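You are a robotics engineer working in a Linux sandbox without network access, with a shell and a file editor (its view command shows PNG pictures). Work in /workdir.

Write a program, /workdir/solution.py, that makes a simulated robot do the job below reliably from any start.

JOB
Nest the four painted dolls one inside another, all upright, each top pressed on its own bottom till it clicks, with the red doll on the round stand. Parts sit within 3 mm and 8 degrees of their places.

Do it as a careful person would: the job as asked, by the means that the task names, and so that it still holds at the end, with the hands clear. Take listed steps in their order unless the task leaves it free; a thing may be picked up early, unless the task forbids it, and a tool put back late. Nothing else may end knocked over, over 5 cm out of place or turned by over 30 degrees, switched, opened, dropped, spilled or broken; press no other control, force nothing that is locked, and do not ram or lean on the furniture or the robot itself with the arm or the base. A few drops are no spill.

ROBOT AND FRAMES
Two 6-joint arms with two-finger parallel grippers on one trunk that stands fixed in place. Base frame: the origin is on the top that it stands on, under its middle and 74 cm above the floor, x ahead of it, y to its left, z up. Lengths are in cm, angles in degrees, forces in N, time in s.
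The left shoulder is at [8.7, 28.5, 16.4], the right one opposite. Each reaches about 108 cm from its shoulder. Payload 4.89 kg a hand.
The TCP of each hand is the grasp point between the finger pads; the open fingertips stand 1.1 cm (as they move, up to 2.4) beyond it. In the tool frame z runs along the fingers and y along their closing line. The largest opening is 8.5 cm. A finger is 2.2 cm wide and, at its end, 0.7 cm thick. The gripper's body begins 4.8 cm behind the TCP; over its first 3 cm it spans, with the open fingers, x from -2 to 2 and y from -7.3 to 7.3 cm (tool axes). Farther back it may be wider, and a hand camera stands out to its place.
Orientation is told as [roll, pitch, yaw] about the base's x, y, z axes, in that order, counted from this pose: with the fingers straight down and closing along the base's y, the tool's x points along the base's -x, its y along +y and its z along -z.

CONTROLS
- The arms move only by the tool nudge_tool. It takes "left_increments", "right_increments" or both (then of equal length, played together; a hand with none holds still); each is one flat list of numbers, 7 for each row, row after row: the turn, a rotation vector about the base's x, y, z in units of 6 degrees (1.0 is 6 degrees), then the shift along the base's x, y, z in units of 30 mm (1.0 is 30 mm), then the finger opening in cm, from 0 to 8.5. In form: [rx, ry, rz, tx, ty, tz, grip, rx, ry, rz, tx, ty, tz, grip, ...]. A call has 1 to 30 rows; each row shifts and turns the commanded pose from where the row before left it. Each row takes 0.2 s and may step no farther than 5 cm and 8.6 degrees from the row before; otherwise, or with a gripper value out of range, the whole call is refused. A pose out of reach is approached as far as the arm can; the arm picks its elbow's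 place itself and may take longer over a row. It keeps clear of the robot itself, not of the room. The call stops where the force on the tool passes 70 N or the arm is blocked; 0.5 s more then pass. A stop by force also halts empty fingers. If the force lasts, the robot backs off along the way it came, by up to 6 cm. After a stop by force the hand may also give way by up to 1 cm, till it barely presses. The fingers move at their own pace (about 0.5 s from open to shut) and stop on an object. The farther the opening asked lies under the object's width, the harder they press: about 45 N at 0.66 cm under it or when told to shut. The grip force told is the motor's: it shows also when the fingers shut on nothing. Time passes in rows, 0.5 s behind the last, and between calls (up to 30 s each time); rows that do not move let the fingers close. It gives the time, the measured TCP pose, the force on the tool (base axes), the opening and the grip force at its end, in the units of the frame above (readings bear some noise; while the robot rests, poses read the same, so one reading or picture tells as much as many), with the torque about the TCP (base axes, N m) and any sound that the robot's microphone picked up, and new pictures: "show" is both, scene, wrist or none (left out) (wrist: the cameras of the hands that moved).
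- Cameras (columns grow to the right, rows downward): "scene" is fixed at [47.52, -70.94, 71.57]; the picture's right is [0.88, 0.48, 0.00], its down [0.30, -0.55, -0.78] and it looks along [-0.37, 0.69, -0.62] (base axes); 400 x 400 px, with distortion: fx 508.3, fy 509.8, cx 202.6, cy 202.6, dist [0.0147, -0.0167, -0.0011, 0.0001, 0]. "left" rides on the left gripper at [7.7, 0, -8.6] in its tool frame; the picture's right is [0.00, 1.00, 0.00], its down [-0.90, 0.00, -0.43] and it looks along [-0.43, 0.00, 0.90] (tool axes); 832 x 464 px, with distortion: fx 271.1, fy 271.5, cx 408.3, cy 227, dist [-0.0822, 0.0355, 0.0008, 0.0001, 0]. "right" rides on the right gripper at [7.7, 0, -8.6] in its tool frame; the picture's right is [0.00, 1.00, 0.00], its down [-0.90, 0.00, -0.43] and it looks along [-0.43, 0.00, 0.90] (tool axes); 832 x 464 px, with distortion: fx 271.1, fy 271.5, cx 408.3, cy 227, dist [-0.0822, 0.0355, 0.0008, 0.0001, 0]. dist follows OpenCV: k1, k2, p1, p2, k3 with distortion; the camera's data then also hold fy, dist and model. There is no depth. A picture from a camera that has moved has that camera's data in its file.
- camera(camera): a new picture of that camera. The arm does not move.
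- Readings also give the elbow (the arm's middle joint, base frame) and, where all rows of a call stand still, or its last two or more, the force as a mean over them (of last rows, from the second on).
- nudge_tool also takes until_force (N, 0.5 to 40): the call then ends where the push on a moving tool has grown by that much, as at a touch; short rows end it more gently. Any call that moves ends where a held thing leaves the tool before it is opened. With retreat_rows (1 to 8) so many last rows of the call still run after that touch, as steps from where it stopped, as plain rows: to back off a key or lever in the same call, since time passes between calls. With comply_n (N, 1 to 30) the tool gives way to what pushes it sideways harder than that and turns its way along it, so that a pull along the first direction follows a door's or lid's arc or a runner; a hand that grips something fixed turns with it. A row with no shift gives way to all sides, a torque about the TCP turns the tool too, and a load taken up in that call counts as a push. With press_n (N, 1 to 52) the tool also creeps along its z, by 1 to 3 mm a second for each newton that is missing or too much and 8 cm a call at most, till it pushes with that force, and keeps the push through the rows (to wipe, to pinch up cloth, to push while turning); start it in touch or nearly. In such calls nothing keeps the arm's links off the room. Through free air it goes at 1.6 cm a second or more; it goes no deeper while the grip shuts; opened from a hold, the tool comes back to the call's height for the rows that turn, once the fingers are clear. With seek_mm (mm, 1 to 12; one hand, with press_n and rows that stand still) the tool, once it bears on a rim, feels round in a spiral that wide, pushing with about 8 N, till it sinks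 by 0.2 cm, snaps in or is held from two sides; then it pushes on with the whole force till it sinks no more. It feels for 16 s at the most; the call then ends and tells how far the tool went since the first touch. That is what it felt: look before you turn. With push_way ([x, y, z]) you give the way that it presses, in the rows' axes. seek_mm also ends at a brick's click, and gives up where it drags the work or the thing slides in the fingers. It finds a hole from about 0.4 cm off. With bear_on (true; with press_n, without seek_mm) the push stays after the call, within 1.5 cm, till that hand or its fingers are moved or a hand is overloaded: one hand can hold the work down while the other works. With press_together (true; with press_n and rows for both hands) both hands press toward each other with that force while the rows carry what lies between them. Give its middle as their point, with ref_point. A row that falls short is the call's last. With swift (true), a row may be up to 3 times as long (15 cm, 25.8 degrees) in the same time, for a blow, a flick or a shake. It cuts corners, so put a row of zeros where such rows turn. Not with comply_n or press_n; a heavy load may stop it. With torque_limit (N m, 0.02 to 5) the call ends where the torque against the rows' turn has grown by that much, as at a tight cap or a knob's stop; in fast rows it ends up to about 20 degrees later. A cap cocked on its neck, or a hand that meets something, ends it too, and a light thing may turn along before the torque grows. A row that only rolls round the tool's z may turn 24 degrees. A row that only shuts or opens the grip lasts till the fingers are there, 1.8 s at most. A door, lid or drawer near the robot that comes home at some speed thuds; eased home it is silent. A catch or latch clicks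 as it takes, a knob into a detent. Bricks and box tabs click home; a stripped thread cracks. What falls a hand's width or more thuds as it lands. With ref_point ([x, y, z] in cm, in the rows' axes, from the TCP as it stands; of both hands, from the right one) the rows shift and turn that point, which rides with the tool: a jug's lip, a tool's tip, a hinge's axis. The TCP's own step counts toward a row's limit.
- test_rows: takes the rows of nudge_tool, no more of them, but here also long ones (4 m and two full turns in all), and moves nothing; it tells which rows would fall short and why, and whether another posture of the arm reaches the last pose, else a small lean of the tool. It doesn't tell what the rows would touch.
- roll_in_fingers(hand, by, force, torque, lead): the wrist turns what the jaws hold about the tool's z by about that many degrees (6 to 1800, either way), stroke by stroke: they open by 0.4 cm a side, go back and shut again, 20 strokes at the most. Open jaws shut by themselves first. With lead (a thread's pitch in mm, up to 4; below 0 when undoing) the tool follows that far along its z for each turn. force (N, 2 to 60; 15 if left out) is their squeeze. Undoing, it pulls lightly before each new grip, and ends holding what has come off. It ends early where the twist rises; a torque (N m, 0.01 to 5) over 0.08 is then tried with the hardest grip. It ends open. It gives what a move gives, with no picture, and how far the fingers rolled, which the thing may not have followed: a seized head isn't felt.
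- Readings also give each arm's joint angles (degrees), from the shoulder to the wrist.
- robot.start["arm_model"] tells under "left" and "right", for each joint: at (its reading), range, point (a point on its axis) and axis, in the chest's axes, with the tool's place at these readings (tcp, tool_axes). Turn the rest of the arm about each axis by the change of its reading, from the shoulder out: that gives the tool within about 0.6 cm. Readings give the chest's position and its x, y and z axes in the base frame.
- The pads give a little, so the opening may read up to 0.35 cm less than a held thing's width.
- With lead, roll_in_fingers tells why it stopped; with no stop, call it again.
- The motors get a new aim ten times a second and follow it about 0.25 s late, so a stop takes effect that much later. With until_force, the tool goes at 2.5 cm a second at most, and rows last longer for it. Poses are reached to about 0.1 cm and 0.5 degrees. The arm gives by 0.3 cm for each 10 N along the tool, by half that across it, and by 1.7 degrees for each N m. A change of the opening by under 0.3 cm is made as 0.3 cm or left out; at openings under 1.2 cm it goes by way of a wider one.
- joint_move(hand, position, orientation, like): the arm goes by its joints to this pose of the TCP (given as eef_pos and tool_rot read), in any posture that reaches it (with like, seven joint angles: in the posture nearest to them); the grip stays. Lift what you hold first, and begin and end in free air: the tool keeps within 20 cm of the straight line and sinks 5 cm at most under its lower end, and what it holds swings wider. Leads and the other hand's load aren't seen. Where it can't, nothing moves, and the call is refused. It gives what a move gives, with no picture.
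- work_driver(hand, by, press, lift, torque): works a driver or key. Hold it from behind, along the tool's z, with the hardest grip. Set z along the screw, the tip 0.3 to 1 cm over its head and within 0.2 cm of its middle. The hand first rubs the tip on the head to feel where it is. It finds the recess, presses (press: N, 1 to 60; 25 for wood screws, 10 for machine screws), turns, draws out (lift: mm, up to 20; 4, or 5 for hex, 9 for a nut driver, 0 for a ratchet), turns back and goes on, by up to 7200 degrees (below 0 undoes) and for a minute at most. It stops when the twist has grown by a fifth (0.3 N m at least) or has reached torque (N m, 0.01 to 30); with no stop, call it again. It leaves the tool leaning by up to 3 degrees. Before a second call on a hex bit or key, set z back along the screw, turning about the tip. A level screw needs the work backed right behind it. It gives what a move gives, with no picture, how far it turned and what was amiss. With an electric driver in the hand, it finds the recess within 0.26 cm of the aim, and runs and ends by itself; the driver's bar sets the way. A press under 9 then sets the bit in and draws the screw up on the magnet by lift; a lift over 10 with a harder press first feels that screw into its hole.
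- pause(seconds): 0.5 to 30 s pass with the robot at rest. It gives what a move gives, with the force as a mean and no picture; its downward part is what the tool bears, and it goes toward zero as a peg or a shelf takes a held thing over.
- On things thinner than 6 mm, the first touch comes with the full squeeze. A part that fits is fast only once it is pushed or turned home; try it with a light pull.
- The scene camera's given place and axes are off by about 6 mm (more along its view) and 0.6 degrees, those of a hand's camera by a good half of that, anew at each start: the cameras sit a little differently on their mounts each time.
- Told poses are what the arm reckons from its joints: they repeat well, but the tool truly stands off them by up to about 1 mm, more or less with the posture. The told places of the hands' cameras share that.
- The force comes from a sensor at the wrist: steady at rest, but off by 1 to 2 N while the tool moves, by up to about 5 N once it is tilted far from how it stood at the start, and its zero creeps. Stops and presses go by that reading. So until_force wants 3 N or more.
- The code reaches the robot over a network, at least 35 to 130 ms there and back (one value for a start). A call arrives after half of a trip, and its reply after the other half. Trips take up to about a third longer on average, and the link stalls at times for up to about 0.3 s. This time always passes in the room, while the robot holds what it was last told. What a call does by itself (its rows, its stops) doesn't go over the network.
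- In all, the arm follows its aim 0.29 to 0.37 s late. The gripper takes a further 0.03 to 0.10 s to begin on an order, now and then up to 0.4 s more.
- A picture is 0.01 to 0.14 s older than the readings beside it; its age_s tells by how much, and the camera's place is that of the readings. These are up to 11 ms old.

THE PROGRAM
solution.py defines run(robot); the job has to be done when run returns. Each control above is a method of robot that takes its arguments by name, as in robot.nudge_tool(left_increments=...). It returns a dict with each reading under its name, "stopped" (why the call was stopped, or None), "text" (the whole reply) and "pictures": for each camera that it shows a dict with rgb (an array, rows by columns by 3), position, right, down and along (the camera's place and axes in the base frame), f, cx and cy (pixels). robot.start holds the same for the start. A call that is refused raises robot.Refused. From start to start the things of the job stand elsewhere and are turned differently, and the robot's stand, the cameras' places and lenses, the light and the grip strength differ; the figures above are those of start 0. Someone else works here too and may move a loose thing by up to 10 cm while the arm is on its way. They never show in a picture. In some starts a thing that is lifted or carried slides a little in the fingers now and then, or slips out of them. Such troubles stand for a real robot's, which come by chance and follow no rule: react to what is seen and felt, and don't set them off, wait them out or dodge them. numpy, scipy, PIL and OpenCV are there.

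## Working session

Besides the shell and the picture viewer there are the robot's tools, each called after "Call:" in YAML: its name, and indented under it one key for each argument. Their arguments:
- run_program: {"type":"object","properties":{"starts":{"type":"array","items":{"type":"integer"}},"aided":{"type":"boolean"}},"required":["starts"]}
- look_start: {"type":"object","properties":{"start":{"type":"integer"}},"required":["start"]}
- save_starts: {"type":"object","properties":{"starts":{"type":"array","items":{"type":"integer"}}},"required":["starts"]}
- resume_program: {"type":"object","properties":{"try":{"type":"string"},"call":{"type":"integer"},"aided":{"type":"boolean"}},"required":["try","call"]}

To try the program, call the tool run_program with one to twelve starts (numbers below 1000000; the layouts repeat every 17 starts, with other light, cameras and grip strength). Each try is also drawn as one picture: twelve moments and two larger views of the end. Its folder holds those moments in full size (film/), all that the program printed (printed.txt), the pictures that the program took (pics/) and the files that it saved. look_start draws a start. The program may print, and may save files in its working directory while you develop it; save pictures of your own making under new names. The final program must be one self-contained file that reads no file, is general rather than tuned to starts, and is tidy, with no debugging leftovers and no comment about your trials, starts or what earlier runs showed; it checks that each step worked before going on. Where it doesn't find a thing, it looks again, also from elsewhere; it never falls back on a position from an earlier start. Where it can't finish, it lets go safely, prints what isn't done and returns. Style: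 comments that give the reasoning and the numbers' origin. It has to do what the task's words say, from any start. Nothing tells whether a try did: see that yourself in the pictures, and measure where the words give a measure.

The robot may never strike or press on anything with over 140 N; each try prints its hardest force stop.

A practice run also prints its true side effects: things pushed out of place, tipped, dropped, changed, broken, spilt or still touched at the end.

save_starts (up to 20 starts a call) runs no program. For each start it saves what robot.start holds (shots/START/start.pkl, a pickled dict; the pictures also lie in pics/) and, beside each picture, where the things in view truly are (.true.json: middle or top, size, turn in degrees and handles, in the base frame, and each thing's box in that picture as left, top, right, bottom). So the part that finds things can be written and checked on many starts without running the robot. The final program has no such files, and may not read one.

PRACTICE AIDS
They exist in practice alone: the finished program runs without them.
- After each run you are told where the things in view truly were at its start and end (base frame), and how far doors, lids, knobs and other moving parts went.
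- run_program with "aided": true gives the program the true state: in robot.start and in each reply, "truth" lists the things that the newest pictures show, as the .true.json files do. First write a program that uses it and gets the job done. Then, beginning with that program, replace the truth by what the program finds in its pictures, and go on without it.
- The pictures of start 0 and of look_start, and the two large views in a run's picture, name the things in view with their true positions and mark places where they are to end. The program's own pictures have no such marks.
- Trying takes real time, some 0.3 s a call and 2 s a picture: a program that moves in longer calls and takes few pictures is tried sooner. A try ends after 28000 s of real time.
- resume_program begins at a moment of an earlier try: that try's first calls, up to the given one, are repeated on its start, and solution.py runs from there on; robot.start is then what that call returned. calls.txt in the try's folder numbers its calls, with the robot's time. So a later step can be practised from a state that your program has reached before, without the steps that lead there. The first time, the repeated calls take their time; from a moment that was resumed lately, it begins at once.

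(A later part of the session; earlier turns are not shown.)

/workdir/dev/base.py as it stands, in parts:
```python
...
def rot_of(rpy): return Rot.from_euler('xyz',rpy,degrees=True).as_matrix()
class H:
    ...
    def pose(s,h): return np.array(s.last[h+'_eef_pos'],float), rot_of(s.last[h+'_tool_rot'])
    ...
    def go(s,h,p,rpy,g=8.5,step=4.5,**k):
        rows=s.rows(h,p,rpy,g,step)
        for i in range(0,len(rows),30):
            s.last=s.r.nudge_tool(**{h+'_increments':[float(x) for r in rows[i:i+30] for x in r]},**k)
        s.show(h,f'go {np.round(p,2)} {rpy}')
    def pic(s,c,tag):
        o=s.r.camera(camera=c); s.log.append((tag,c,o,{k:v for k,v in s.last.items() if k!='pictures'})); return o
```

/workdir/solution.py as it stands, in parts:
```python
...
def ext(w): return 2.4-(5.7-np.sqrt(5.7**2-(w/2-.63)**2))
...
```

Call:
run_program:
  starts: [16]
  aided: true

```text
start 16: the program ran to its end; ended at 192 s after 186 calls; force stops 0; side effects: none; picture: runs/005_start16/film.png
truly, at the start (base frame, cm): red doll bottom middle [36.6, -4.2, 2.7], turned -14.0 degrees; blue doll bottom middle [25.5, 14.0, 2.2], turned 27.0 degrees; green doll bottom middle [14.4, -2.9, 1.6], turned -146.0 degrees; little yellow doll middle [21.1, -6.3, 2.0], turned 141.0 degrees; green doll top middle [41.2, 4.6, 1.9], turned -129.0 degrees; blue doll top middle [27.1, -14.4, 2.7], turned 148.0 degrees; red doll top middle [15.0, 12.0, 3.4], turned 134.0 degrees
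truly, at the end (base frame, cm): red doll bottom middle [36.7, -3.9, 2.7], turned -13.0 degrees; green doll top middle [37.0, -3.9, 5.5], turned -133.0 degrees; blue doll top middle [36.9, -3.9, 6.9], turned 149.0 degrees; red doll top middle [36.7, -3.9, 8.4], turned 135.0 degrees
3, 20.0] F [0.5, -0.7, 5.1] T [0.11, 0.11, 0.03] o 4.17 27.9 None 174.8 
raw -> [36.62, -3.96, 10.11] [0.3, -0.3, 20.1] F [-0.4, -0.9, 6.5] T [0.09, 0.1, 0.04] o 4.17 28.0 None 176.2 {'heard': 'snap'}
raw -> [36.65, -3.95, 10.1] [0.4, -0.3, 20.1] F [-0.2, -1.2, 10.2] T [0.08, 0.1, 0.03] o 4.17 28.2 None 177.5 
raw -> [36.64, -3.98, 10.08] [0.4, -0.5, 20.0] F [0.3, -0.8, 12.2] T [0.17, 0.07, 0.03] o 4.17 27.4 None 178.9 
raw -> [36.66, -3.98, 10.05] [0.2, -0.5, 20.1] F [-0.1, -1.2, 17.1] T [0.02, 0.14, 0.02] o 4.17 27.9 None 180.2 
raw -> [36.69, -3.94, 10.04] [0.1, -0.5, 20.1] F [-0.6, -2.6, 19.9] T [-0.01, 0.05, 0.02] o 4.17 27.9 None 181.6 
raw -> [36.71, -3.95, 10.03] [0.2, -0.6, 20.1] F [-1.4, -1.6, 22.0] T [0.03, 0.02, 0.02] o 4.17 28.0 None 182.9 
raw -> [36.74, -3.93, 9.98] [0.1, -0.6, 20.1] F [-1.8, -1.8, 26.6] T [0.02, 0.06, 0.02] o 4.17 28.1 None 184.3 
raw -> [36.73, -3.92, 9.95] [0.1, -0.7, 20.1] F [-0.9, -1.9, 28.8] T [-0.03, 0.01, 0.02] o 4.17 27.9 None 185.7 
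raw -> [36.71, -3.9, 9.92] [0.2, -0.8, 20.1] F [-0.7, -0.9, 29.6] T [0.02, 0.01, 0.01] o 4.17 28.5 None 187.0 
raw -> [36.76, -3.88, 9.84] [0.0, -0.8, 20.1] F [-0.7, -1.6, 34.6] T [-0.15, 0.06, 0.01] o 4.2 27.7 None 188.5 
clock: 188.5
left_eef_pos: [58.41, 27.65, 33.48]
left_tool_rot: [0.0, 0.0, 0.0]
left_force: [0.2, -0.1, -0.1]
left_mean force: [0.4, 0.11, -0.26]
left_wrist_torque: [0.02, 0.04, 0.01]
left_opening: 8.51
left_gripper_force: 0.1
left_joint angles: [1.0, 4.7, 0.0, 86.9, 91.6, 90.0, 1.0]
left_elbow: [9.5, 41.19, 58.81]
right_eef_pos: [36.76, -3.88, 9.84]
right_tool_rot: [0.0, -0.8, 20.1]
right_force: [-0.7, -1.6, 34.6]
right_mean force: [-1.04, -1.81, 34.72]
right_wrist_torque: [-0.15, 0.06, 0.01]
right_opening: 4.2
right_gripper_force: 27.7
right_joint angles: [35.3, 8.4, 0.0, 120.3, 129.4, 90.1, 15.2]
right_elbow: [10.69, -37.79, 58.41]
right joints allow a turn about the tool's z of: [160.0, -190.0]
chest position: [-0.01, 0.0, 16.41]
chest axes: [[1.0, 0.0, 0.0004], [0.0, 1.0, 0.0], [-0.0004, 0.0, 1.0]]
   T red doll top [36.8, -3.9, 8.4] [4.9, 11.8] 0 135.0
   T red doll bottom [36.7, -3.9, 2.7] [0.0, 5.5] 0 -13.0
raw -> [36.73, -3.91, 9.87] [0.0, -0.7, 20.1] F [0.5, -0.2, 0.7] T [0.0, 0.06, 0.01] o 5.6 0.1 None 190.7 
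go [36.73 -3.91 16.87] [0, 0, 20] -> [36.5, -4.01, 15.5] [0.0, 0.3, 20.1] F [0.5, -0.3, -0.6] T [0.04, 0.07, -0.01] o 5.6 0.0 None 191.8 
   T red doll top [36.7, -3.9, 8.4] [5.0, 11.8] 0 135.0
   T red doll bottom [36.7, -3.9, 2.7] [0.0, 5.5] 0 -13.0
```

```bash
cd /workdir/runs/005_start16; grep -v "^left\|^right\|^chest\|^clock" printed.txt | sed 's/ T \[[^]]*\]//; s/None//; s/go \[[^]]*\] \[[^]]*\]/go/' | awk '/^go/{last=$0; next} {if(last!=""){print last; last=""} print}' | cut -c1-150 | head -120
```

```text
go -> [21.13, -6.28, 4.92] [-0.3, 0.1, 20.1] F [-0.1, -1.3, 0.7] o 3.89 0.0  11.6 
raw -> [21.12, -6.27, 4.92] [-0.3, 0.1, 20.1] F [0.0, -1.0, 0.5] o 1.68 0.0  12.9 
raw -> [21.13, -6.3, 5.03] [-0.3, 0.1, 20.1] F [0.1, -0.7, 0.3] o 1.48 28.1  14.1 
   T little yellow doll [21.1, -6.3, 2.1] [0.1, 4.1] 0 141.0
go -> [21.05, -6.36, 12.96] [0.2, 0.0, 20.1] F [-0.2, -0.2, -0.7] o 1.48 27.5  15.4 
   T little yellow doll [21.1, -6.3, 10.0] [8.0, 12.0] 0 141.0
go -> [14.37, -2.91, 7.06] [0.2, 0.1, 20.0] F [0.4, -0.1, 0.4] o 1.48 28.2  18.0 
   T little yellow doll [14.3, -2.9, 4.1] [2.1, 6.1] 0 141.0
   T green doll bottom [14.4, -2.9, 1.6] [0.0, 3.3] 0 -146.0
go -> [14.37, -2.91, 5.67] [0.1, 0.1, 20.0] F [0.6, -0.2, 1.5] o 1.48 27.3 stopped in row 1 (right hand): the force on the tool changed by as much as 
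   T little yellow doll [14.3, -2.9, 2.7] [0.7, 4.7] 0 141.0
   T green doll bottom [14.4, -2.9, 1.6] [0.0, 3.3] 0 -146.0
   base 0.6704298407686915
raw -> [14.36, -2.92, 5.66] [0.1, 0.1, 20.0] F [0.4, -0.2, 0.6] o 2.97 0.1  21.1 
go -> [14.43, -2.88, 12.67] [-0.1, 0.0, 20.0] F [0.3, -0.3, -0.1] o 2.97 0.0  22.2 
   T little yellow doll [14.3, -2.9, 2.4] [0.4, 4.4] 0 141.0
   T green doll bottom [14.4, -2.9, 1.6] [0.0, 3.3] 0 -146.0
go -> [41.22, 4.61, 4.0] [-0.2, 0.3, 20.0] F [0.5, -0.4, 1.1] o 4.76 0.0  30.7 
raw -> [41.23, 4.6, 3.99] [-0.2, 0.2, 20.0] F [0.2, -0.3, 0.8] o 2.55 0.0  31.9 
raw -> [41.23, 4.6, 3.99] [-0.2, 0.2, 20.0] F [0.6, -0.7, 1.1] o 2.35 27.9  33.1 
   T green doll top [41.2, 4.6, 1.9] [0.0, 3.8] 0 -129.0
go -> [41.21, 4.61, 11.98] [-0.1, 0.0, 20.0] F [0.5, 0.0, -0.3] o 2.35 28.1  34.4 
   T green doll top [41.2, 4.6, 9.9] [8.0, 11.8] 0 -129.0
go -> [14.43, -2.93, 8.22] [-0.1, 0.0, 20.0] F [0.9, -0.3, 0.4] o 2.35 27.4  39.0 
   T green doll top [14.4, -2.9, 6.2] [4.2, 8.1] 0 -129.0
   T green doll bottom [14.4, -2.9, 1.6] [0.0, 3.3] 0 -146.0
go -> [14.39, -2.93, 6.75] [0.3, -0.2, 20.0] F [0.3, 0.1, 0.7] o 2.35 28.0 stopped in row 1 (right hand): the force on the tool changed by as much as 
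   T green doll top [14.4, -2.9, 4.7] [2.8, 6.6] 0 -129.0
   T green doll bottom [14.4, -2.8, 1.6] [0.0, 3.3] 0 -145.0
   base 2.7715340980155565
raw -> [14.39, -2.93, 6.73] [0.3, -0.2, 20.0] F [0.1, 0.4, 2.5] o 2.35 27.4  42.5 
raw -> [14.4, -2.91, 6.72] [0.3, -0.2, 20.0] F [0.0, -0.6, 5.8] o 2.35 28.0  43.8 
raw -> [14.42, -2.88, 6.71] [0.3, -0.2, 20.0] F [-0.4, -0.6, 8.5] o 2.35 27.4  45.2 
raw -> [14.45, -2.85, 6.71] [0.4, -0.2, 20.0] F [-0.5, -0.4, 13.7] o 2.35 28.2  46.5 
raw -> [14.43, -2.85, 6.71] [0.4, -0.4, 20.0] F [0.7, -0.4, 16.3] o 2.35 27.8  47.9 
raw -> [14.44, -2.8, 6.68] [0.5, -0.4, 20.0] F [-0.4, -0.8, 21.0] o 2.35 28.8  49.2 
raw -> [14.45, -2.78, 6.64] [0.4, -0.5, 20.0] F [-0.2, -1.5, 23.4] o 2.35 27.4  50.6 
raw -> [14.45, -2.77, 6.62] [0.6, -0.5, 20.0] F [-0.1, -0.4, 26.1] o 2.35 27.8  51.9 
raw -> [14.46, -2.76, 6.6] [0.6, -0.5, 20.0] F [-0.4, -0.4, 28.5] o 2.35 27.9  53.3 
raw -> [14.47, -2.73, 6.52] [0.5, -0.6, 20.0] F [-0.3, -1.4, 32.7] o 2.41 27.9  54.7 
raw -> [14.5, -2.71, 6.51] [0.6, -0.6, 20.0] F [-0.6, -1.1, 34.6] o 2.41 27.7  56.1 
raw -> [14.55, -2.66, 6.5] [0.6, -0.6, 20.0] F [-1.4, -1.8, 40.1] o 2.41 28.2  57.4 
raw -> [14.54, -2.66, 6.5] [0.6, -0.8, 20.0] F [0.0, -1.1, 42.1] o 2.41 28.0  58.8 
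raw -> [14.57, -2.63, 6.49] [0.6, -0.8, 20.0] F [-0.7, -1.7, 47.6] o 2.41 28.0  60.2 
   T green doll top [14.6, -2.6, 4.6] [2.7, 6.6] 0 -129.0
   T green doll bottom [14.5, -2.6, 1.6] [-0.1, 3.2] 0 -146.0
raw -> [14.52, -2.65, 6.55] [0.6, -0.8, 20.0] F [0.5, 0.3, 0.4] o 3.81 0.0  62.4 
go -> [14.33, -2.95, 11.69] [-0.3, 0.7, 20.0] F [-0.2, 0.3, -0.1] o 3.81 0.0  63.5 
   T green doll top [14.5, -2.6, 4.7] [2.8, 6.6] 0 -129.0
   T green doll bottom [14.5, -2.6, 1.6] [0.0, 3.3] 0 -146.0
go -> [14.55, -2.58, 6.76] [-0.2, 0.1, 20.0] F [0.6, -0.7, 0.1] o 4.79 0.1  73.8 
raw -> [14.54, -2.59, 6.76] [0.1, -0.5, 20.0] F [0.6, -0.6, 0.2] o 2.6 0.0  75.1 
raw -> [14.53, -2.58, 6.77] [0.1, -0.5, 20.0] F [0.6, -0.5, 0.7] o 2.35 28.3  76.3 
   T green doll bottom [14.5, -2.6, 1.6] [0.0, 3.3] 0 -146.0
go -> [14.51, -2.58, 14.73] [-0.1, 0.1, 20.0] F [0.8, -0.1, -1.0] o 2.35 27.7  77.6 
   T green doll bottom [14.5, -2.6, 9.6] [7.9, 11.3] 1 -146.0
go -> [25.48, 13.97, 8.86] [0.2, 0.1, 20.0] F [0.3, -0.6, -0.2] o 2.35 27.5  80.8 
   T green doll bottom [25.5, 14.0, 3.8] [2.1, 5.4] 1 -146.0
   T blue doll bottom [25.5, 14.0, 2.2] [0.0, 4.4] 0 27.0
go -> [25.52, 14.0, 7.17] [0.2, 0.1, 20.0] F [0.2, -0.9, 2.1] o 2.35 27.8 stopped in row 1 (right hand): the force on the tool changed by as much as w
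   T green doll bottom [25.5, 14.0, 2.0] [0.4, 3.7] 1 -146.0
   T blue doll bottom [25.5, 14.0, 2.2] [0.0, 4.4] 0 27.0
   base 0.3915340980155566
raw -> [25.51, 14.0, 7.16] [0.2, 0.1, 20.0] F [0.3, -0.9, 0.8] o 3.72 0.0  83.9 
go -> [25.5, 13.98, 14.16] [0.0, -0.3, 20.0] F [-0.2, -0.1, -0.5] o 3.75 0.1  85.1 
   T green doll bottom [25.5, 14.0, 2.0] [0.4, 3.7] 0 -146.0
   T blue doll bottom [25.5, 14.0, 2.2] [0.0, 4.4] 0 27.0
go -> [27.08, -14.44, 4.51] [0.1, -0.4, 20.0] F [0.0, -0.2, 0.2] o 5.63 0.1  95.4 
raw -> [27.08, -14.43, 4.51] [-0.4, -0.2, 20.0] F [0.6, -0.3, 0.5] o 3.44 0.0  96.7 
raw -> [27.08, -14.43, 4.51] [-0.3, -0.2, 20.0] F [0.2, 0.0, 0.3] o 3.28 27.8  97.8 
   T blue doll top [27.2, -14.4, 2.7] [0.0, 5.3] 0 148.0
go -> [27.18, -14.37, 12.62] [0.1, -0.1, 20.0] F [-0.1, -0.4, -1.1] o 3.28 27.6  99.2 
   T blue doll top [27.2, -14.4, 10.8] [8.1, 13.4] 0 148.0
go -> [25.62, 13.97, 9.91] [0.0, -0.1, 20.0] F [-0.2, -0.7, 0.4] o 3.28 27.7  102.9 
   T blue doll top [25.7, 14.0, 8.1] [5.4, 10.8] 0 148.0
   T blue doll bottom [25.5, 14.0, 2.2] [0.0, 4.4] 0 27.0
go -> [25.73, 14.02, 8.75] [0.0, -0.1, 20.0] F [0.6, -0.1, -0.1] o 3.28 28.1 stopped in row 1 (right hand): the force on the tool changed by as much a
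   T blue doll top [25.8, 14.1, 6.9] [4.0, 9.9] 5 148.0
   T blue doll bottom [25.4, 14.0, 2.6] [0.2, 5.0] 5 28.0
   base 4.228881339092725
raw -> [25.73, 14.0, 8.67] [0.0, -0.1, 20.0] F [-0.2, 0.1, -0.1] o 3.28 28.6  106.1 
raw -> [25.74, 14.01, 8.52] [0.2, 0.2, 19.6] F [0.4, 0.1, 0.9] o 3.28 28.1  107.7 
raw -> [25.75, 14.02, 8.51] [0.2, 0.3, 19.5] F [0.2, -0.1, 3.1] o 3.28 27.8  109.1 
raw -> [25.76, 14.05, 8.5] [0.2, 0.2, 19.5] F [-0.2, -1.1, 7.8] o 3.28 28.2  110.4 
raw -> [25.69, 14.04, 8.47] [0.2, 0.3, 19.5] F [-0.7, -1.5, 10.1] o 3.28 27.8  111.8 
raw -> [25.68, 13.99, 8.43] [0.3, 0.2, 19.5] F [-1.5, -0.5, 12.1] o 3.28 28.2  113.1 
raw -> [25.68, 14.03, 8.4] [0.3, 0.2, 19.5] F [-2.4, -1.4, 16.7] o 3.28 28.1  114.5 
raw -> [25.7, 14.07, 8.39] [0.3, 0.1, 19.5] F [-2.1, -0.8, 18.7] o 3.28 28.0  115.8 
raw -> [25.7, 14.09, 8.37] [0.3, 0.1, 19.5] F [-2.9, -1.3, 21.4] o 3.28 27.9  117.2 
raw -> [25.73, 14.13, 8.36] [0.3, 0.1, 19.5] F [-2.3, -1.9, 23.4] o 3.28 27.9  118.6 
raw -> [25.78, 14.13, 8.35] [0.5, 0.0, 19.6] F [-2.7, -0.8, 27.6] o 3.28 27.9  119.9 
raw -> [25.77, 14.16, 8.33] [0.6, -0.1, 19.5] F [-1.5, -1.0, 29.8] o 3.28 27.6  121.3 
raw -> [25.81, 14.19, 8.3] [0.6, -0.2, 19.5] F [-1.9, -1.7, 33.7] o 3.28 27.7  122.7 
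raw -> [25.84, 14.24, 8.25] [0.8, -0.2, 19.5] F [-2.0, -2.2, 35.0] o 3.33 27.8  124.0 
   T blue doll top [25.9, 14.3, 6.5] [3.8, 9.2] 1 148.0
   T blue doll bottom [25.8, 14.3, 2.1] [-0.1, 4.4] 1 27.0
raw -> [25.84, 14.21, 8.26] [0.6, -0.2, 19.5] F [-0.2, 0.3, 0.3] o 4.73 0.1  126.1 
go -> [25.72, 13.96, 13.74] [-0.3, 0.4, 20.1] F [0.6, -0.6, 0.4] o 4.73 0.1  127.3 
   T blue doll top [25.8, 14.3, 6.5] [3.9, 9.2] 0 148.0
   T blue doll bottom [25.8, 14.3, 2.2] [0.0, 4.4] 0 27.0
go -> [25.8, 14.26, 8.39] [0.1, 0.4, 20.1] F [1.1, -0.5, 0.4] o 5.71 0.1  134.9 
raw -> [25.8, 14.25, 8.4] [0.1, 0.4, 20.1] F [0.7, -0.3, 0.6] o 3.39 0.1  136.3 
raw -> [25.8, 14.25, 8.4] [0.1, 0.4, 20.1] F [1.1, 0.0, 0.7] o 3.28 28.0  137.4 
   T blue doll bottom [25.8, 14.3, 2.2] [0.0, 4.4] 0 27.0
go -> [25.74, 14.35, 16.45] [-0.1, 0.0, 19.6] F [0.1, -0.2, -0.7] o 3.28 27.9  138.7 
   T blue doll bottom [25.8, 14.4, 10.2] [8.0, 12.4] 1 27.0
go -> [36.57, -4.25, 10.42] [-0.3, 0.1, 19.6] F [0.7, -0.6, -0.9] o 3.28 28.3  145.1 
   T blue doll bottom [36.7, -4.3, 4.2] [2.0, 6.4] 1 27.0
   T red doll bottom [36.6, -4.2, 2.7] [0.0, 5.5] 0 -14.0
go -> [36.7, -4.21, 8.79] [0.0, -0.5, 20.1] F [1.0, 0.2, 2.0] o 3.28 27.5 stopped in row 1 (right hand): the force on the tool changed by as much as w
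   T blue doll bottom [36.8, -4.2, 2.6] [0.4, 4.8] 0 27.0
   T red doll bottom [36.6, -4.2, 2.7] [0.0, 5.5] 0 -14.0
   base 0.4188813390927244
raw -> [36.7, -4.22, 8.79] [0.0, -0.5, 20.1] F [0.5, -0.1, 1.0] o 4.68 0.1  148.3 
go -> [36.66, -4.19, 15.83] [-0.2, 0.3, 20.1] F [0.3, -0.6, -0.8] o 4.68 0.0  149.5 
   T blue doll bottom [36.8, -4.2, 2.6] [0.4, 4.8] 0 27.0
   T red doll bottom [36.6, -4.2, 2.7] [0.0, 5.5] 0 -14.0
go -> [15.03, 12.06, 5.15] [0.0, -0.5, 20.0] F [0.8, -0.5, 0.0] o 6.55 0.1  160.7 
raw -> [15.03, 12.05, 5.14] [0.0, -0.5, 20.0] F [0.8, -0.7, 0.2] o 4.37 0.0  162.0 
raw -> [15.03, 12.05, 5.15] [0.0, -0.5, 20.0] F [0.9, -0.9, 0.2] o 4.17 27.9  163.1 
```

```bash
cd /workdir/runs/005_start16; grep -n -B1 "heard" printed.txt | sed 's/ T \[[^]]*\]//' | cut -c1-200; grep -m1 "force on the tool changed" printed.txt | cut -c100-500; python3 -c "
import pickle,cv2,numpy as np
L=pickle.load(open('log.pkl','rb'))
ims=[]
for i,(tag,c,o,l) in enumerate(L):
    if tag.split()[0] in ('lifted','near','done') :
        ims.append(cv2.resize(o['pictures'][c]['rgb'][90:390,290:530,::-1],None,fx=1.1,fy=1.1))
cv2.imwrite('/tmp/a.png',np.vstack([np.hstack(ims[i::3]) for i in range(3)]))
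"
```

```text
38-   T green doll bottom [14.4, -2.9, 1.6] [0.0, 3.3] 0 -146.0
39:go [14.4  -2.9   6.18] [0, 0, 20] -> [14.39, -2.93, 6.75] [0.3, -0.2, 20.0] F [0.3, 0.1, 0.7] o 2.35 28.0 stopped in row 1 (right hand): the force on the tool changed by as much as was asked; the c
--
123-   T blue doll bottom [25.5, 14.0, 2.2] [0.0, 4.4] 0 27.0
124:go [25.65 14.    7.77] [0, 0, 20] -> [25.73, 14.02, 8.75] [0.0, -0.1, 20.0] F [0.6, -0.1, -0.1] o 3.28 28.1 stopped in row 1 (right hand): the force on the tool changed by as much as was asked; th
--
217-raw -> [36.63, -3.97, 10.16] [0.2, -0.3, 20.0] F [0.5, -0.7, 5.1] o 4.17 27.9 None 174.8 
218:raw -> [36.62, -3.96, 10.11] [0.3, -0.3, 20.1] F [-0.4, -0.9, 6.5] o 4.17 28.0 None 176.2 {'heard': 'snap'}
 0.06, -0.01] o 1.48 27.3 stopped in row 1 (right hand): the force on the tool changed by as much as was asked; the commanded pose now lies on the row's line, as far along as the tool got 19.8 {'stopped in row 1 (right hand)': "the force on the tool changed by as much as was asked; the commanded pose now lies on the row's line, as far along as the tool got"}
```

View /tmp/a.png

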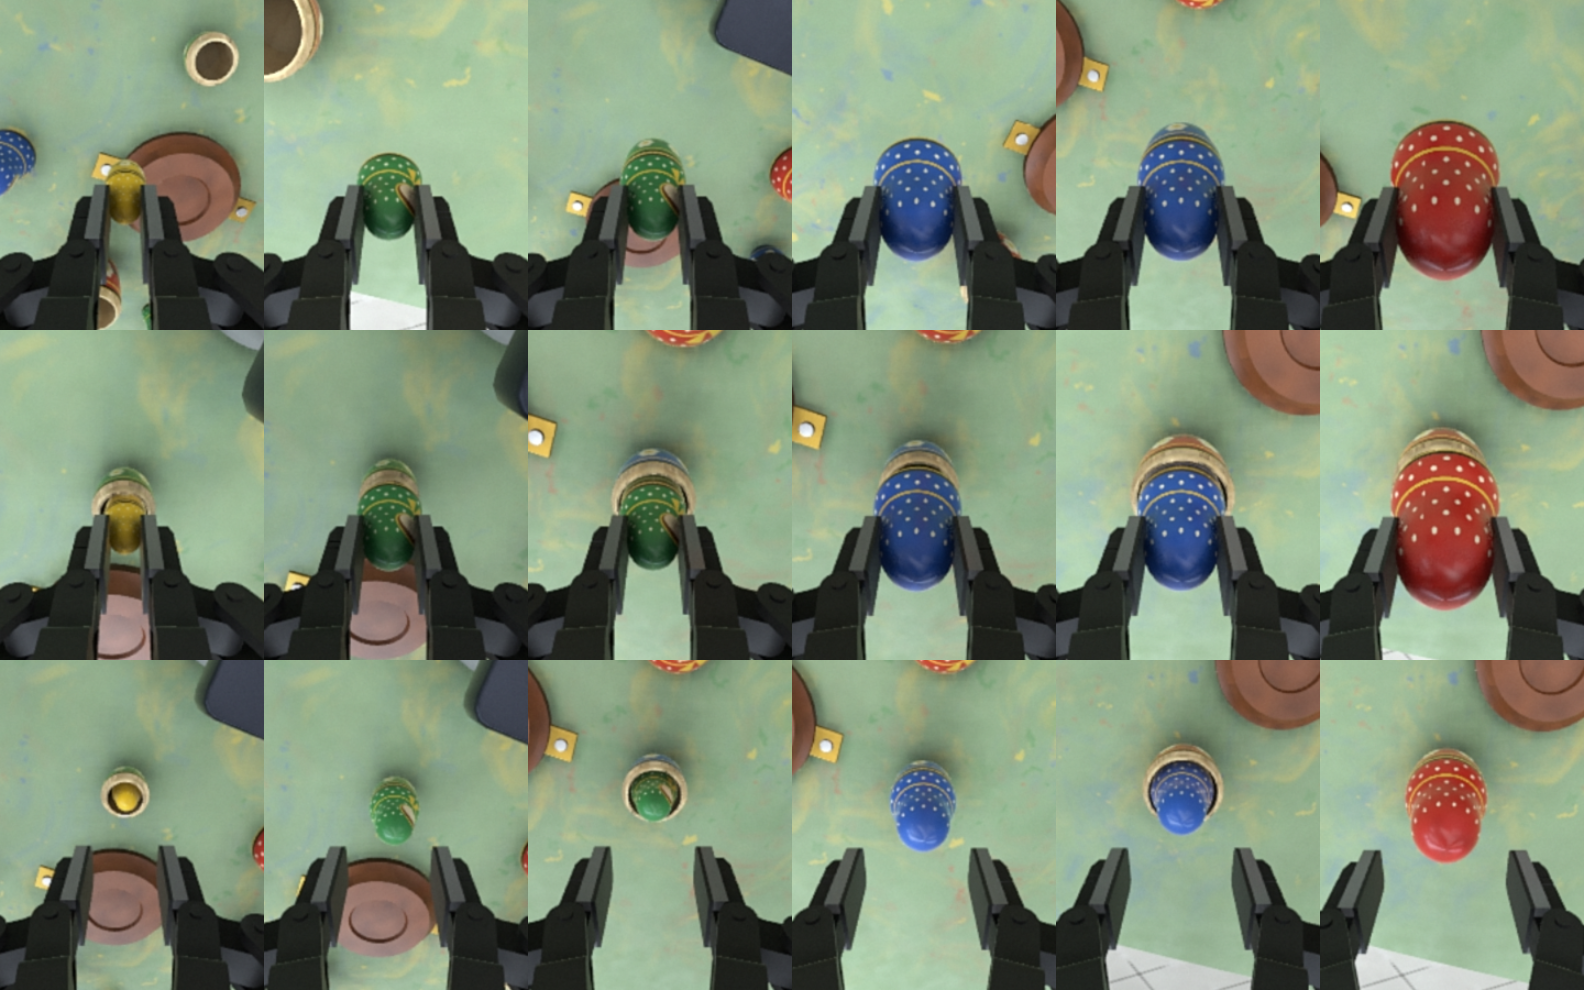

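```bash
cd /workdir
cat dev/base.py > solution.py; cat >> solution.py <<'EOF'
BASE={'left':np.array([6,42.]),'right':np.array([6,-42.])}
def azim(arm,p):
    d=np.array(p[:2])-BASE[arm]; r=np.linalg.norm(d)
    return np.degrees(np.arctan2(d[1],d[0])+np.arcsin(min(1,13.3/r))*(1 if arm=='left' else -1))
def run(robot):
    h=H(robot)
    h.go('left',[52,42,33],[0,0,0]); h.go('right',[52,-42,33],[0,0,0])
    def test(arm,way):
        p,R=h.pose(arm); e=np.zeros(2); rows=[]
        for q in way:
            q=np.array(q,float); n=int(max(1,np.ceil(np.abs(q[3:]-e).max()/60))); e0=e.copy(); d=(q[:3]-p)/n
            for i in range(1,n+1):
                e=e0+(q[3:]-e0)*i/n; Rb=rot_of([0,e[1],e[0]]); rows+=list(np.degrees(Rot.from_matrix(Rb@R.T).as_rotvec())/6)+list(d/3)+[5]; R=Rb
            p=q[:3]
        o=robot.test_rows(**{arm+'_increments':[float(x) for x in rows]})
        return o['text']
    first=True
    for s in [(-7.2,37.2),(8.3,-28.9),(5.3,-25),(5.1,11.5),(1.1,17.8),(9.3,-5.3),(9.2,5),(19.7,36.7),(25.5,41.1),(31,41.8),(15.4,-24.6),(-5,-12),(0,28),(52,-24)]:
        for arm in ('left','right'):
            az=azim(arm,s); line=''
            for pitch in (0,25,-25,45):
                line+=f' p{pitch}:'
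                for dy in range(-150,151,50):
                    yaw=az+dy
                    t=test(arm,[(42,0,25,yaw,pitch),(s[0],s[1],20,yaw,pitch),(s[0],s[1],4.5,yaw,pitch)])
                    if first: print(t); first=False
                    if 'short' not in t: line+='O'
                    else: line+=('b' if "robot's body" in t else 'a' if 'other arm' in t else 'j' if 'joint' in t else '?') if 'row 1 ' not in t else '1'
            print(s,arm,round(az),line)
EOF
```

```text
(no output)
```

Call:
run_program:
  starts: [0]

```text
start 0: the program ran to its end; ended at 58 s after 786 calls; force stops 0; side effects: none; picture: runs/006_start0/film.png
truly, at the start (base frame, cm): red doll bottom middle [34.9, 6.0, 2.7], turned -97.0 degrees; blue doll bottom middle [26.9, 2.2, 2.2], turned 79.0 degrees; green doll bottom middle [23.4, 28.6, 1.6], turned 115.0 degrees; little yellow doll middle [-7.2, 37.2, 2.0], turned 125.0 degrees; green doll top middle [28.0, -14.3, 1.9], turned 82.0 degrees; blue doll top middle [1.1, 17.8, 2.7], turned 45.0 degrees; red doll top middle [9.3, -5.3, 3.4], turned 163.0 degrees; painted wooden egg middle [55.0, 58.0, 3.5], turned -90.0 degrees; paint brush middle [56.0, -26.0, 0.6], turned -15.0 degrees; paint pot middle [55.0, -40.0, 2.6], turned -90.0 degrees
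truly, at the end (base frame, cm): red doll bottom middle [34.9, 6.0, 2.7], turned -97.0 degrees; blue doll bottom middle [26.9, 2.2, 2.2], turned 79.0 degrees; green doll bottom middle [23.4, 28.6, 1.6], turned 115.0 degrees; green doll top middle [28.0, -14.3, 1.9], turned 82.0 degrees; paint pot middle [55.0, -40.0, 2.6], turned -90.0 degrees; painted wooden egg middle [55.0, 58.0, 3.5], turned -90.0 degrees; paint brush middle [56.0, -26.0, 0.6], turned -15.0 degrees
go [52 42 33] [0, 0, 0] -> [51.93, 42.01, 32.97] [-0.1, -0.2, 0.0] F [0.3, 0.2, 0.1] T [-0.01, 0.05, -0.01] o 8.53 0.1 None 1.5 
go [ 52 -42  33] [0, 0, 0] -> [52.0, -42.02, 32.97] [0.2, -0.1, 0.0] F [-0.2, 0.4, -0.2] T [-0.07, -0.03, -0.01] o 8.53 0.1 None 4.0 
left hand would fall short: row 4, 5, 6 (row 4: joint 6 at its end (1 is at the shoulder); short by 6.1 cm and 35.0 degrees; no clear posture reaches the last pose from here)
(-7.2, 37.2) left -89  p0:jbbbbbb p25:jbbbbbb p-25:jbbb?bb p45:jbbbbbb
(-7.2, 37.2) right 90  p0:aaaaaaj p25:aaaaaaj p-25:aaaaaaj p45:aaaaaaj
(8.3, -28.9) left -77  p0:jaaaaaa p25:jaaaaaa p-25:jaaaaaa p45:jaaaaaa
(8.3, -28.9) right -10  p0:jbbbbbb p25:j?bbbbb p-25:jbbb?bb p45:j?bbbOb
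(5.3, -25) left -79  p0:jaaaaaa p25:jaaaaaa p-25:jaaaaaa p45:jaaaaaa
(5.3, -25) right 41  p0:bbbbbbb p25:?bbbOOb p-25:OObbbbb p45:?bbOOOb
(5.1, 11.5) left -66  p0:jOOOOOO p25:jObOOOb p-25:jObbObb p45:jbbbOOb
(5.1, 11.5) right 77  p0:OOOOOOj p25:OOOaabj p-25:abbbOOj p45:OOaaabj
(1.1, 17.8) left -69  p0:jOOOOOO p25:jOOOObb p-25:jbbbbOO p45:jObOOb?
(1.1, 17.8) right 82  p0:aaaaaaj p25:aaaaaaj p-25:aabbaaj p45:aaaaabj
(9.3, -5.3) left -70  p0:jObOOOO p25:jbbOOOb p-25:jObObbO p45:jbaaOOb
(9.3, -5.3) right 64  p0:OOObOOj p25:OOObObj p-25:bbObOOj p45:bOObbbj
(9.2, 5) left -64  p0:jOObOOO p25:jbObOOO p-25:jOObObb p45:jbbbOOb
(9.2, 5) right 70  p0:bObObOj p25:bOOObbj p-25:bbbObOj p45:bOOaabj
(19.7, 36.7) left 44  p0:bbbbbjj p25:bObbbjj p-25:bb?bbjj p45:bOObbjj
(19.7, 36.7) right 71  p0:aaaaaaj p25:aaajaaj p-25:aaaaaaj p45:aajjaaj
(25.5, 41.1) left 40  p0:bbbbbbj p25:bOOObbj p-25:bbbbbOj p45:bOOObbj
(25.5, 41.1) right 68  p0:OOOOOOj p25:OOjjbaj p-25:jaaaOOj p45:OOajbaj
(31, 41.8) left 32  p0:OOOOOOj p25:bOOOObj p-25:ObbbOOj p45:bOOOObj
(31, 41.8) right 65  p0:OOOOOOj p25:OOjjjbj p-25:jbaOOaj p45:OOjjjaj
(15.4, -24.6) left -71  p0:jaaaaaa p25:jaaaaaa p-25:jaaaaaa p45:jaaaaaa
(15.4, -24.6) right 19  p0:bbbbbbb p25:?bbOOOb p-25:OObb?bb p45:?bbOOOb
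(-5, -12) left -88  p0:jbbbbbb p25:jbbaOOb p-25:jObbbba p45:jbbaaOb
(-5, -12) right 86  p0:bOOOOOj p25:bOObbOj p-25:bOObbOj p45:bOObbOj
(0, 28) left -52  p0:bbbbbbb p25:bOObbb? p-25:bbb?bOb p45:bOObbb?
(0, 28) right 84  p0:aaaaaaj p25:aaaaaaj p-25:aaaaaaj p45:aaaaaaj
(52, -24) left -46  p0:OOOOOOO p25:OOajOOO p-25:jOOOOOj p45:OOajjOO
(52, -24) right 6  p0:jOOOOOO p25:jOOOOOO p-25:jOOOOOO p45:jOOOOOO
```

```bash
cd /workdir; head -5 runs/006*/printed.txt | cut -c1-250
```

```text
go [52 42 33] [0, 0, 0] -> [51.93, 42.01, 32.97] [-0.1, -0.2, 0.0] F [0.3, 0.2, 0.1] T [-0.01, 0.05, -0.01] o 8.53 0.1 None 1.5 
go [ 52 -42  33] [0, 0, 0] -> [52.0, -42.02, 32.97] [0.2, -0.1, 0.0] F [-0.2, 0.4, -0.2] T [-0.07, -0.03, -0.01] o 8.53 0.1 None 4.0 
left hand would fall short: row 4, 5, 6 (row 4: joint 6 at its end (1 is at the shoulder); short by 6.1 cm and 35.0 degrees; no clear posture reaches the last pose from here)
(-7.2, 37.2) left -89  p0:jbbbbbb p25:jbbbbbb p-25:jbbb?bb p45:jbbbbbb
(-7.2, 37.2) right 90  p0:aaaaaaj p25:aaaaaaj p-25:aaaaaaj p45:aaaaaaj
```

```bash
cd /workdir && cat dev/base.py > solution.py; cat >> solution.py <<'EOF'
BASE={'left':np.array([6,42.]),'right':np.array([6,-42.])}
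def azim(arm,p):
    d=np.array(p[:2])-BASE[arm]; r=np.linalg.norm(d)
    return np.degrees(np.arctan2(d[1],d[0])+np.arcsin(min(1,13.3/r))*(1 if arm=='left' else -1))
def run(robot):
    h=H(robot)
    def park(arm,a):
        s=1 if arm=='left' else -1
        p=BASE[arm]+rot_of([0,0,s*a])[:2,:2]@[38,-13.3*s]
        h.go(arm,[p[0],p[1],36],[0,0,s*a])
    def test(arm,way):
        p,R=h.pose(arm); e=np.array([h.last[arm+'_tool_rot'][2],0]); rows=[]
        for q in way:
            q=np.array(q,float); n=int(max(1,np.ceil(np.abs(q[3:]-e).max()/60))); e0=e.copy(); d=(q[:3]-p)/n
            for i in range(1,n+1):
                e=e0+(q[3:]-e0)*i/n; Rb=rot_of([0,e[1],e[0]]); rows+=list(np.degrees(Rot.from_matrix(Rb@R.T).as_rotvec())/6)+list(d/3)+[5]; R=Rb
            p=q[:3]
        o=robot.test_rows(**{arm+'_increments':[float(x) for x in rows]})
        return o['text']
    for arm,other,spots in [('right','left',[(-7.2,37.2),(19.7,36.7),(0,28),(12,30),(-3,20),(18,45)]),('left','right',[(8.3,-28.9),(5.3,-25),(15.4,-24.6),(-3,-30)])]:
        park(arm,0)
        for a in (25,50,75,100):
            park(other,a); h.pic(other,'park'); h.pic('scene','park')
            for s in spots:
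                az=azim(arm,s); line=''
                for pitch in (0,25,-25):
                    line+=f' p{pitch}:'
                    for dy in range(-150,151,50):
                        yaw=az+dy
                        t=test(arm,[(36,0,25,yaw,pitch),(s[0],s[1],12,yaw,pitch),(s[0],s[1],4.5,yaw,pitch)])
                        if 'short' not in t: line+='O'
                        else: line+=('b' if "robot's body" in t else 'a' if 'other arm' in t else 'j' if 'joint' in t else '?') if 'row 1 ' not in t else '1'
                print(a,s,arm,round(az),line)
        park(other,50); park(other,0)
EOF
```

```text
(no output)
```

Call:
run_program:
  starts: [0]
  aided: true

```text
start 0: the program ran to its end; ended at 84 s after 870 calls; force stops 0; side effects: none; picture: runs/007_start0/film.png
truly, at the start (base frame, cm): red doll bottom middle [34.9, 6.0, 2.7], turned -97.0 degrees; blue doll bottom middle [26.9, 2.2, 2.2], turned 79.0 degrees; green doll bottom middle [23.4, 28.6, 1.6], turned 115.0 degrees; little yellow doll middle [-7.2, 37.2, 2.0], turned 125.0 degrees; green doll top middle [28.0, -14.3, 1.9], turned 82.0 degrees; blue doll top middle [1.1, 17.8, 2.7], turned 45.0 degrees; red doll top middle [9.3, -5.3, 3.4], turned 163.0 degrees; painted wooden egg middle [55.0, 58.0, 3.5], turned -90.0 degrees; paint brush middle [56.0, -26.0, 0.6], turned -15.0 degrees; paint pot middle [55.0, -40.0, 2.6], turned -90.0 degrees
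truly, at the end (base frame, cm): red doll bottom middle [34.9, 6.0, 2.7], turned -97.0 degrees; blue doll bottom middle [26.9, 2.2, 2.2], turned 79.0 degrees; green doll bottom middle [23.4, 28.6, 1.6], turned 115.0 degrees; little yellow doll middle [-7.2, 37.2, 2.0], turned 125.0 degrees; green doll top middle [28.0, -14.3, 1.9], turned 82.0 degrees; blue doll top middle [1.1, 17.8, 2.7], turned 45.0 degrees; red doll top middle [9.3, -5.3, 3.4], turned 163.0 degrees; paint pot middle [55.0, -40.0, 2.6], turned -90.0 degrees; paint brush middle [56.0, -26.0, 0.6], turned -15.0 degrees
 p-25:aaaaaaj
100 (0, 28) right 84  p0:OaOObbj p25:Oaaaabj p-25:abbObaj
100 (12, 30) right 75  p0:aaaaaaj p25:Obaaaaj p-25:aaaOOaj
100 (-3, 20) right 86  p0:OOOOOOj p25:bOOOObj p-25:ObbbbOj
100 (18, 45) right 73  p0:aaaaaaj p25:aaaaaaj p-25:aaaaaaj
go [40.61 62.56 36.  ] [0, 0, 50] -> [40.61, 62.57, 35.97] [-0.2, -0.1, 50.2] F [-0.4, 0.6, 0.0] T [-0.08, -0.05, 0.01] o 8.53 0.2 None 46.3 
go [44.  28.7 36. ] [0, 0, 0] -> [43.96, 28.75, 36.0] [0.3, 0.4, 0.0] F [0.4, 0.8, 0.0] T [-0.13, 0.07, 0.01] o 8.53 0.0 None 48.6 
go [44.  28.7 36. ] [0, 0, 0] -> [43.98, 28.78, 35.99] [-0.1, -0.3, 0.1] F [-0.2, 0.7, 0.1] T [-0.12, -0.01, 0.01] o 8.53 0.1 None 49.5 
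go [ 46.06 -46.01  36.  ] [0, 0, -25] -> [46.13, -46.1, 35.99] [0.3, -0.1, -25.0] F [0.0, 0.2, 0.0] T [-0.04, 0.01, -0.01] o 8.53 0.0 None 51.1 
25 (8.3, -28.9) left -77  p0:jaaaaaa p25:jaaaaaa p-25:jaaaaaa
25 (5.3, -25) left -79  p0:jaaaaaa p25:jaaaaaa p-25:jaaaaaa
25 (15.4, -24.6) left -71  p0:jaaaaaa p25:jaaaaaa p-25:jaaaaaa
25 (-3, -30) left -87  p0:jaaaaaa p25:jaaaaaa p-25:jaaaaaa
go [ 40.61 -62.56  36.  ] [0, 0, -50] -> [40.62, -62.55, 35.96] [-0.2, 0.0, -49.8] F [0.5, -0.1, -0.1] T [0.0, 0.08, 0.0] o 8.53 0.1 None 58.9 
50 (8.3, -28.9) left -77  p0:jaaaaaa p25:jaaaaaa p-25:jaaaaaa
50 (5.3, -25) left -79  p0:jaaaaaa p25:jaaaaaa p-25:jaabOaa
50 (15.4, -24.6) left -71  p0:jaaaaaa p25:jaaaaaa p-25:jaaaaaa
50 (-3, -30) left -87  p0:jaaaaaa p25:jaaaaaa p-25:jaaObaa
go [ 28.68 -75.26  36.  ] [0, 0, -75] -> [28.66, -75.28, 36.04] [0.0, 0.2, -75.2] F [-0.1, 0.2, 0.5] T [-0.04, 0.0, 0.0] o 8.53 0.1 None 66.2 
75 (8.3, -28.9) left -77  p0:jaaaaaa p25:jaaaaaa p-25:jaaOaaa
75 (5.3, -25) left -79  p0:jOOOOOa p25:jbOaaOO p-25:jaObOba
75 (15.4, -24.6) left -71  p0:jaaaaaa p25:jaaaaaO p-25:jaOOOaa
75 (-3, -30) left -87  p0:jOaOOab p25:jOaaaab p-25:jaaObOa
go [ 12.5  -81.73  36.  ] [0, 0, -100] -> [12.53, -81.68, 35.96] [0.1, -0.1, -100.2] F [0.5, 0.2, 0.1] T [-0.02, 0.07, 0.0] o 8.53 0.1 None 73.6 
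100 (8.3, -28.9) left -77  p0:jaaaaaa p25:jaaaaaO p-25:jaOOaaa
100 (5.3, -25) left -79  p0:jOOOOOO p25:jbOabOO p-25:jOObOba
100 (15.4, -24.6) left -71  p0:jOOOOOO p25:jOaaOOO p-25:jOOOOOa
100 (-3, -30) left -87  p0:jOaOOOb p25:jOaaaab p-25:jaaObOa
go [ 40.61 -62.56  36.  ] [0, 0, -50] -> [40.64, -62.49, 35.97] [-0.3, -0.2, -49.8] F [0.2, -0.4, 0.0] T [0.05, 0.03, 0.0] o 8.53 0.1 None 81.9 
go [ 44.  -28.7  36. ] [0, 0, 0] -> [43.91, -28.78, 36.0] [0.0, 0.1, 0.0] F [-0.1, -0.2, 0.2] T [0.04, 0.0, -0.01] o 8.53 0.0 None 84.4
```

```bash
cd /workdir; grep -v "^go" runs/007*/printed.txt | head -12; cd runs/007*/pics; python3 -c "
import cv2,glob,numpy as np
L=sorted(glob.glob('*_left.png'))[1:]; R=sorted(glob.glob('*_right.png'))[1:]
f=lambda n: cv2.resize(cv2.imread(n),None,fx=.45,fy=.45,interpolation=cv2.INTER_AREA)
cv2.imwrite('/tmp/a.png',np.vstack([np.hstack([f(n) for n in L]),np.hstack([f(n) for n in R])]))"
```

```text
25 (-7.2, 37.2) right 90  p0:aaaaaaj p25:aaaaaaj p-25:aaaaaaj
25 (19.7, 36.7) right 71  p0:aaaaaaj p25:aaaaaaj p-25:aaaaaaj
25 (0, 28) right 84  p0:aaaaaaj p25:aaaaaaj p-25:aaaaaaj
25 (12, 30) right 75  p0:aaaaaaj p25:aaaaaaj p-25:aaaaaaj
25 (-3, 20) right 86  p0:aaaaaaj p25:baaaabj p-25:aabbaaj
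25 (18, 45) right 73  p0:aaaaaaj p25:aajaaaj p-25:aaaaaaj
50 (-7.2, 37.2) right 90  p0:aaaaaaj p25:aaaaaaj p-25:aaOaaaj
50 (19.7, 36.7) right 71  p0:aaaaaaj p25:aaaaaaj p-25:aaaaaaj
50 (0, 28) right 84  p0:aaaaaaj p25:aaaaaaj p-25:aabOaaj
50 (12, 30) right 75  p0:aaaaaaj p25:aaaaaaj p-25:aaaaaaj
50 (-3, 20) right 86  p0:OOOOOOj p25:bOaaObj p-25:abbbbaj
50 (18, 45) right 73  p0:aaaaaaj p25:aaaaaaj p-25:aaaaaaj
```

View /tmp/a.png

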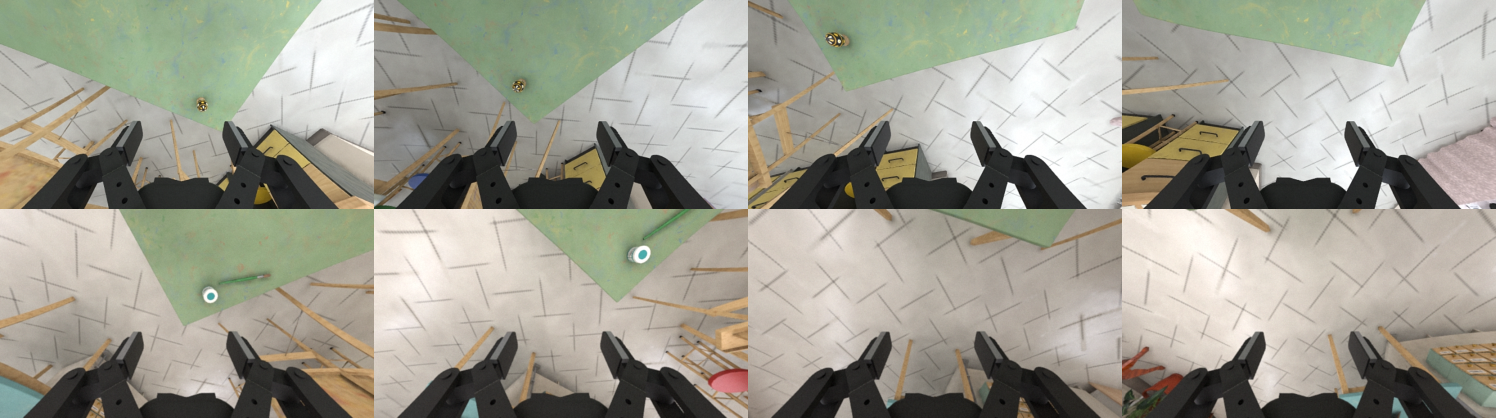

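```bash
cd /workdir && grep "(-7.2" runs/007*/printed.txt
cat dev/base.py > solution.py; cat >> solution.py <<'EOF'
def run(robot):
    h=H(robot); h.show=lambda *a: None
    T={t['name']:t for t in robot.start['truth']}
    h.log.append(('start','scene',robot.start,{}))
    h.go('left',[50,42,34],[0,0,0]); h.go('right',[50,-42,34],[0,0,0]); h.pic('scene','scene')
    for arm,s in (('left',1),('right',-1)):
        for p in ([48,16*s,30],[24,10*s,30]):
            h.go(arm,p,[0,25,0]); h.last=robot.pause(seconds=.5); h.pic(arm,'survey')
            if np.linalg.norm(h.pose(arm)[0]-p)>.5: print('short',arm,p,h.last['text'][:200])
        h.go(arm,[33,8*s,13],[0,0,0]); h.last=robot.pause(seconds=.5); h.pic(arm,'close')
        h.go(arm,[33,8*s,11],[0,0,-110*s]); h.last=robot.pause(seconds=.5); h.pic(arm,'close')
        h.go(arm,[50,42*s,34],[0,0,0])
    pickle.dump([(a,b,{'pictures':{b:c['pictures'][b]},'truth':c['truth']}) for a,b,c,d in h.log],open('log.pkl','wb'))
EOF
```

```text
25 (-7.2, 37.2) right 90  p0:aaaaaaj p25:aaaaaaj p-25:aaaaaaj
50 (-7.2, 37.2) right 90  p0:aaaaaaj p25:aaaaaaj p-25:aaOaaaj
75 (-7.2, 37.2) right 90  p0:aaOaaaj p25:aaaaabj p-25:aaObaaj
100 (-7.2, 37.2) right 90  p0:aaOaaaj p25:aaaaabj p-25:aaObaaj
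```

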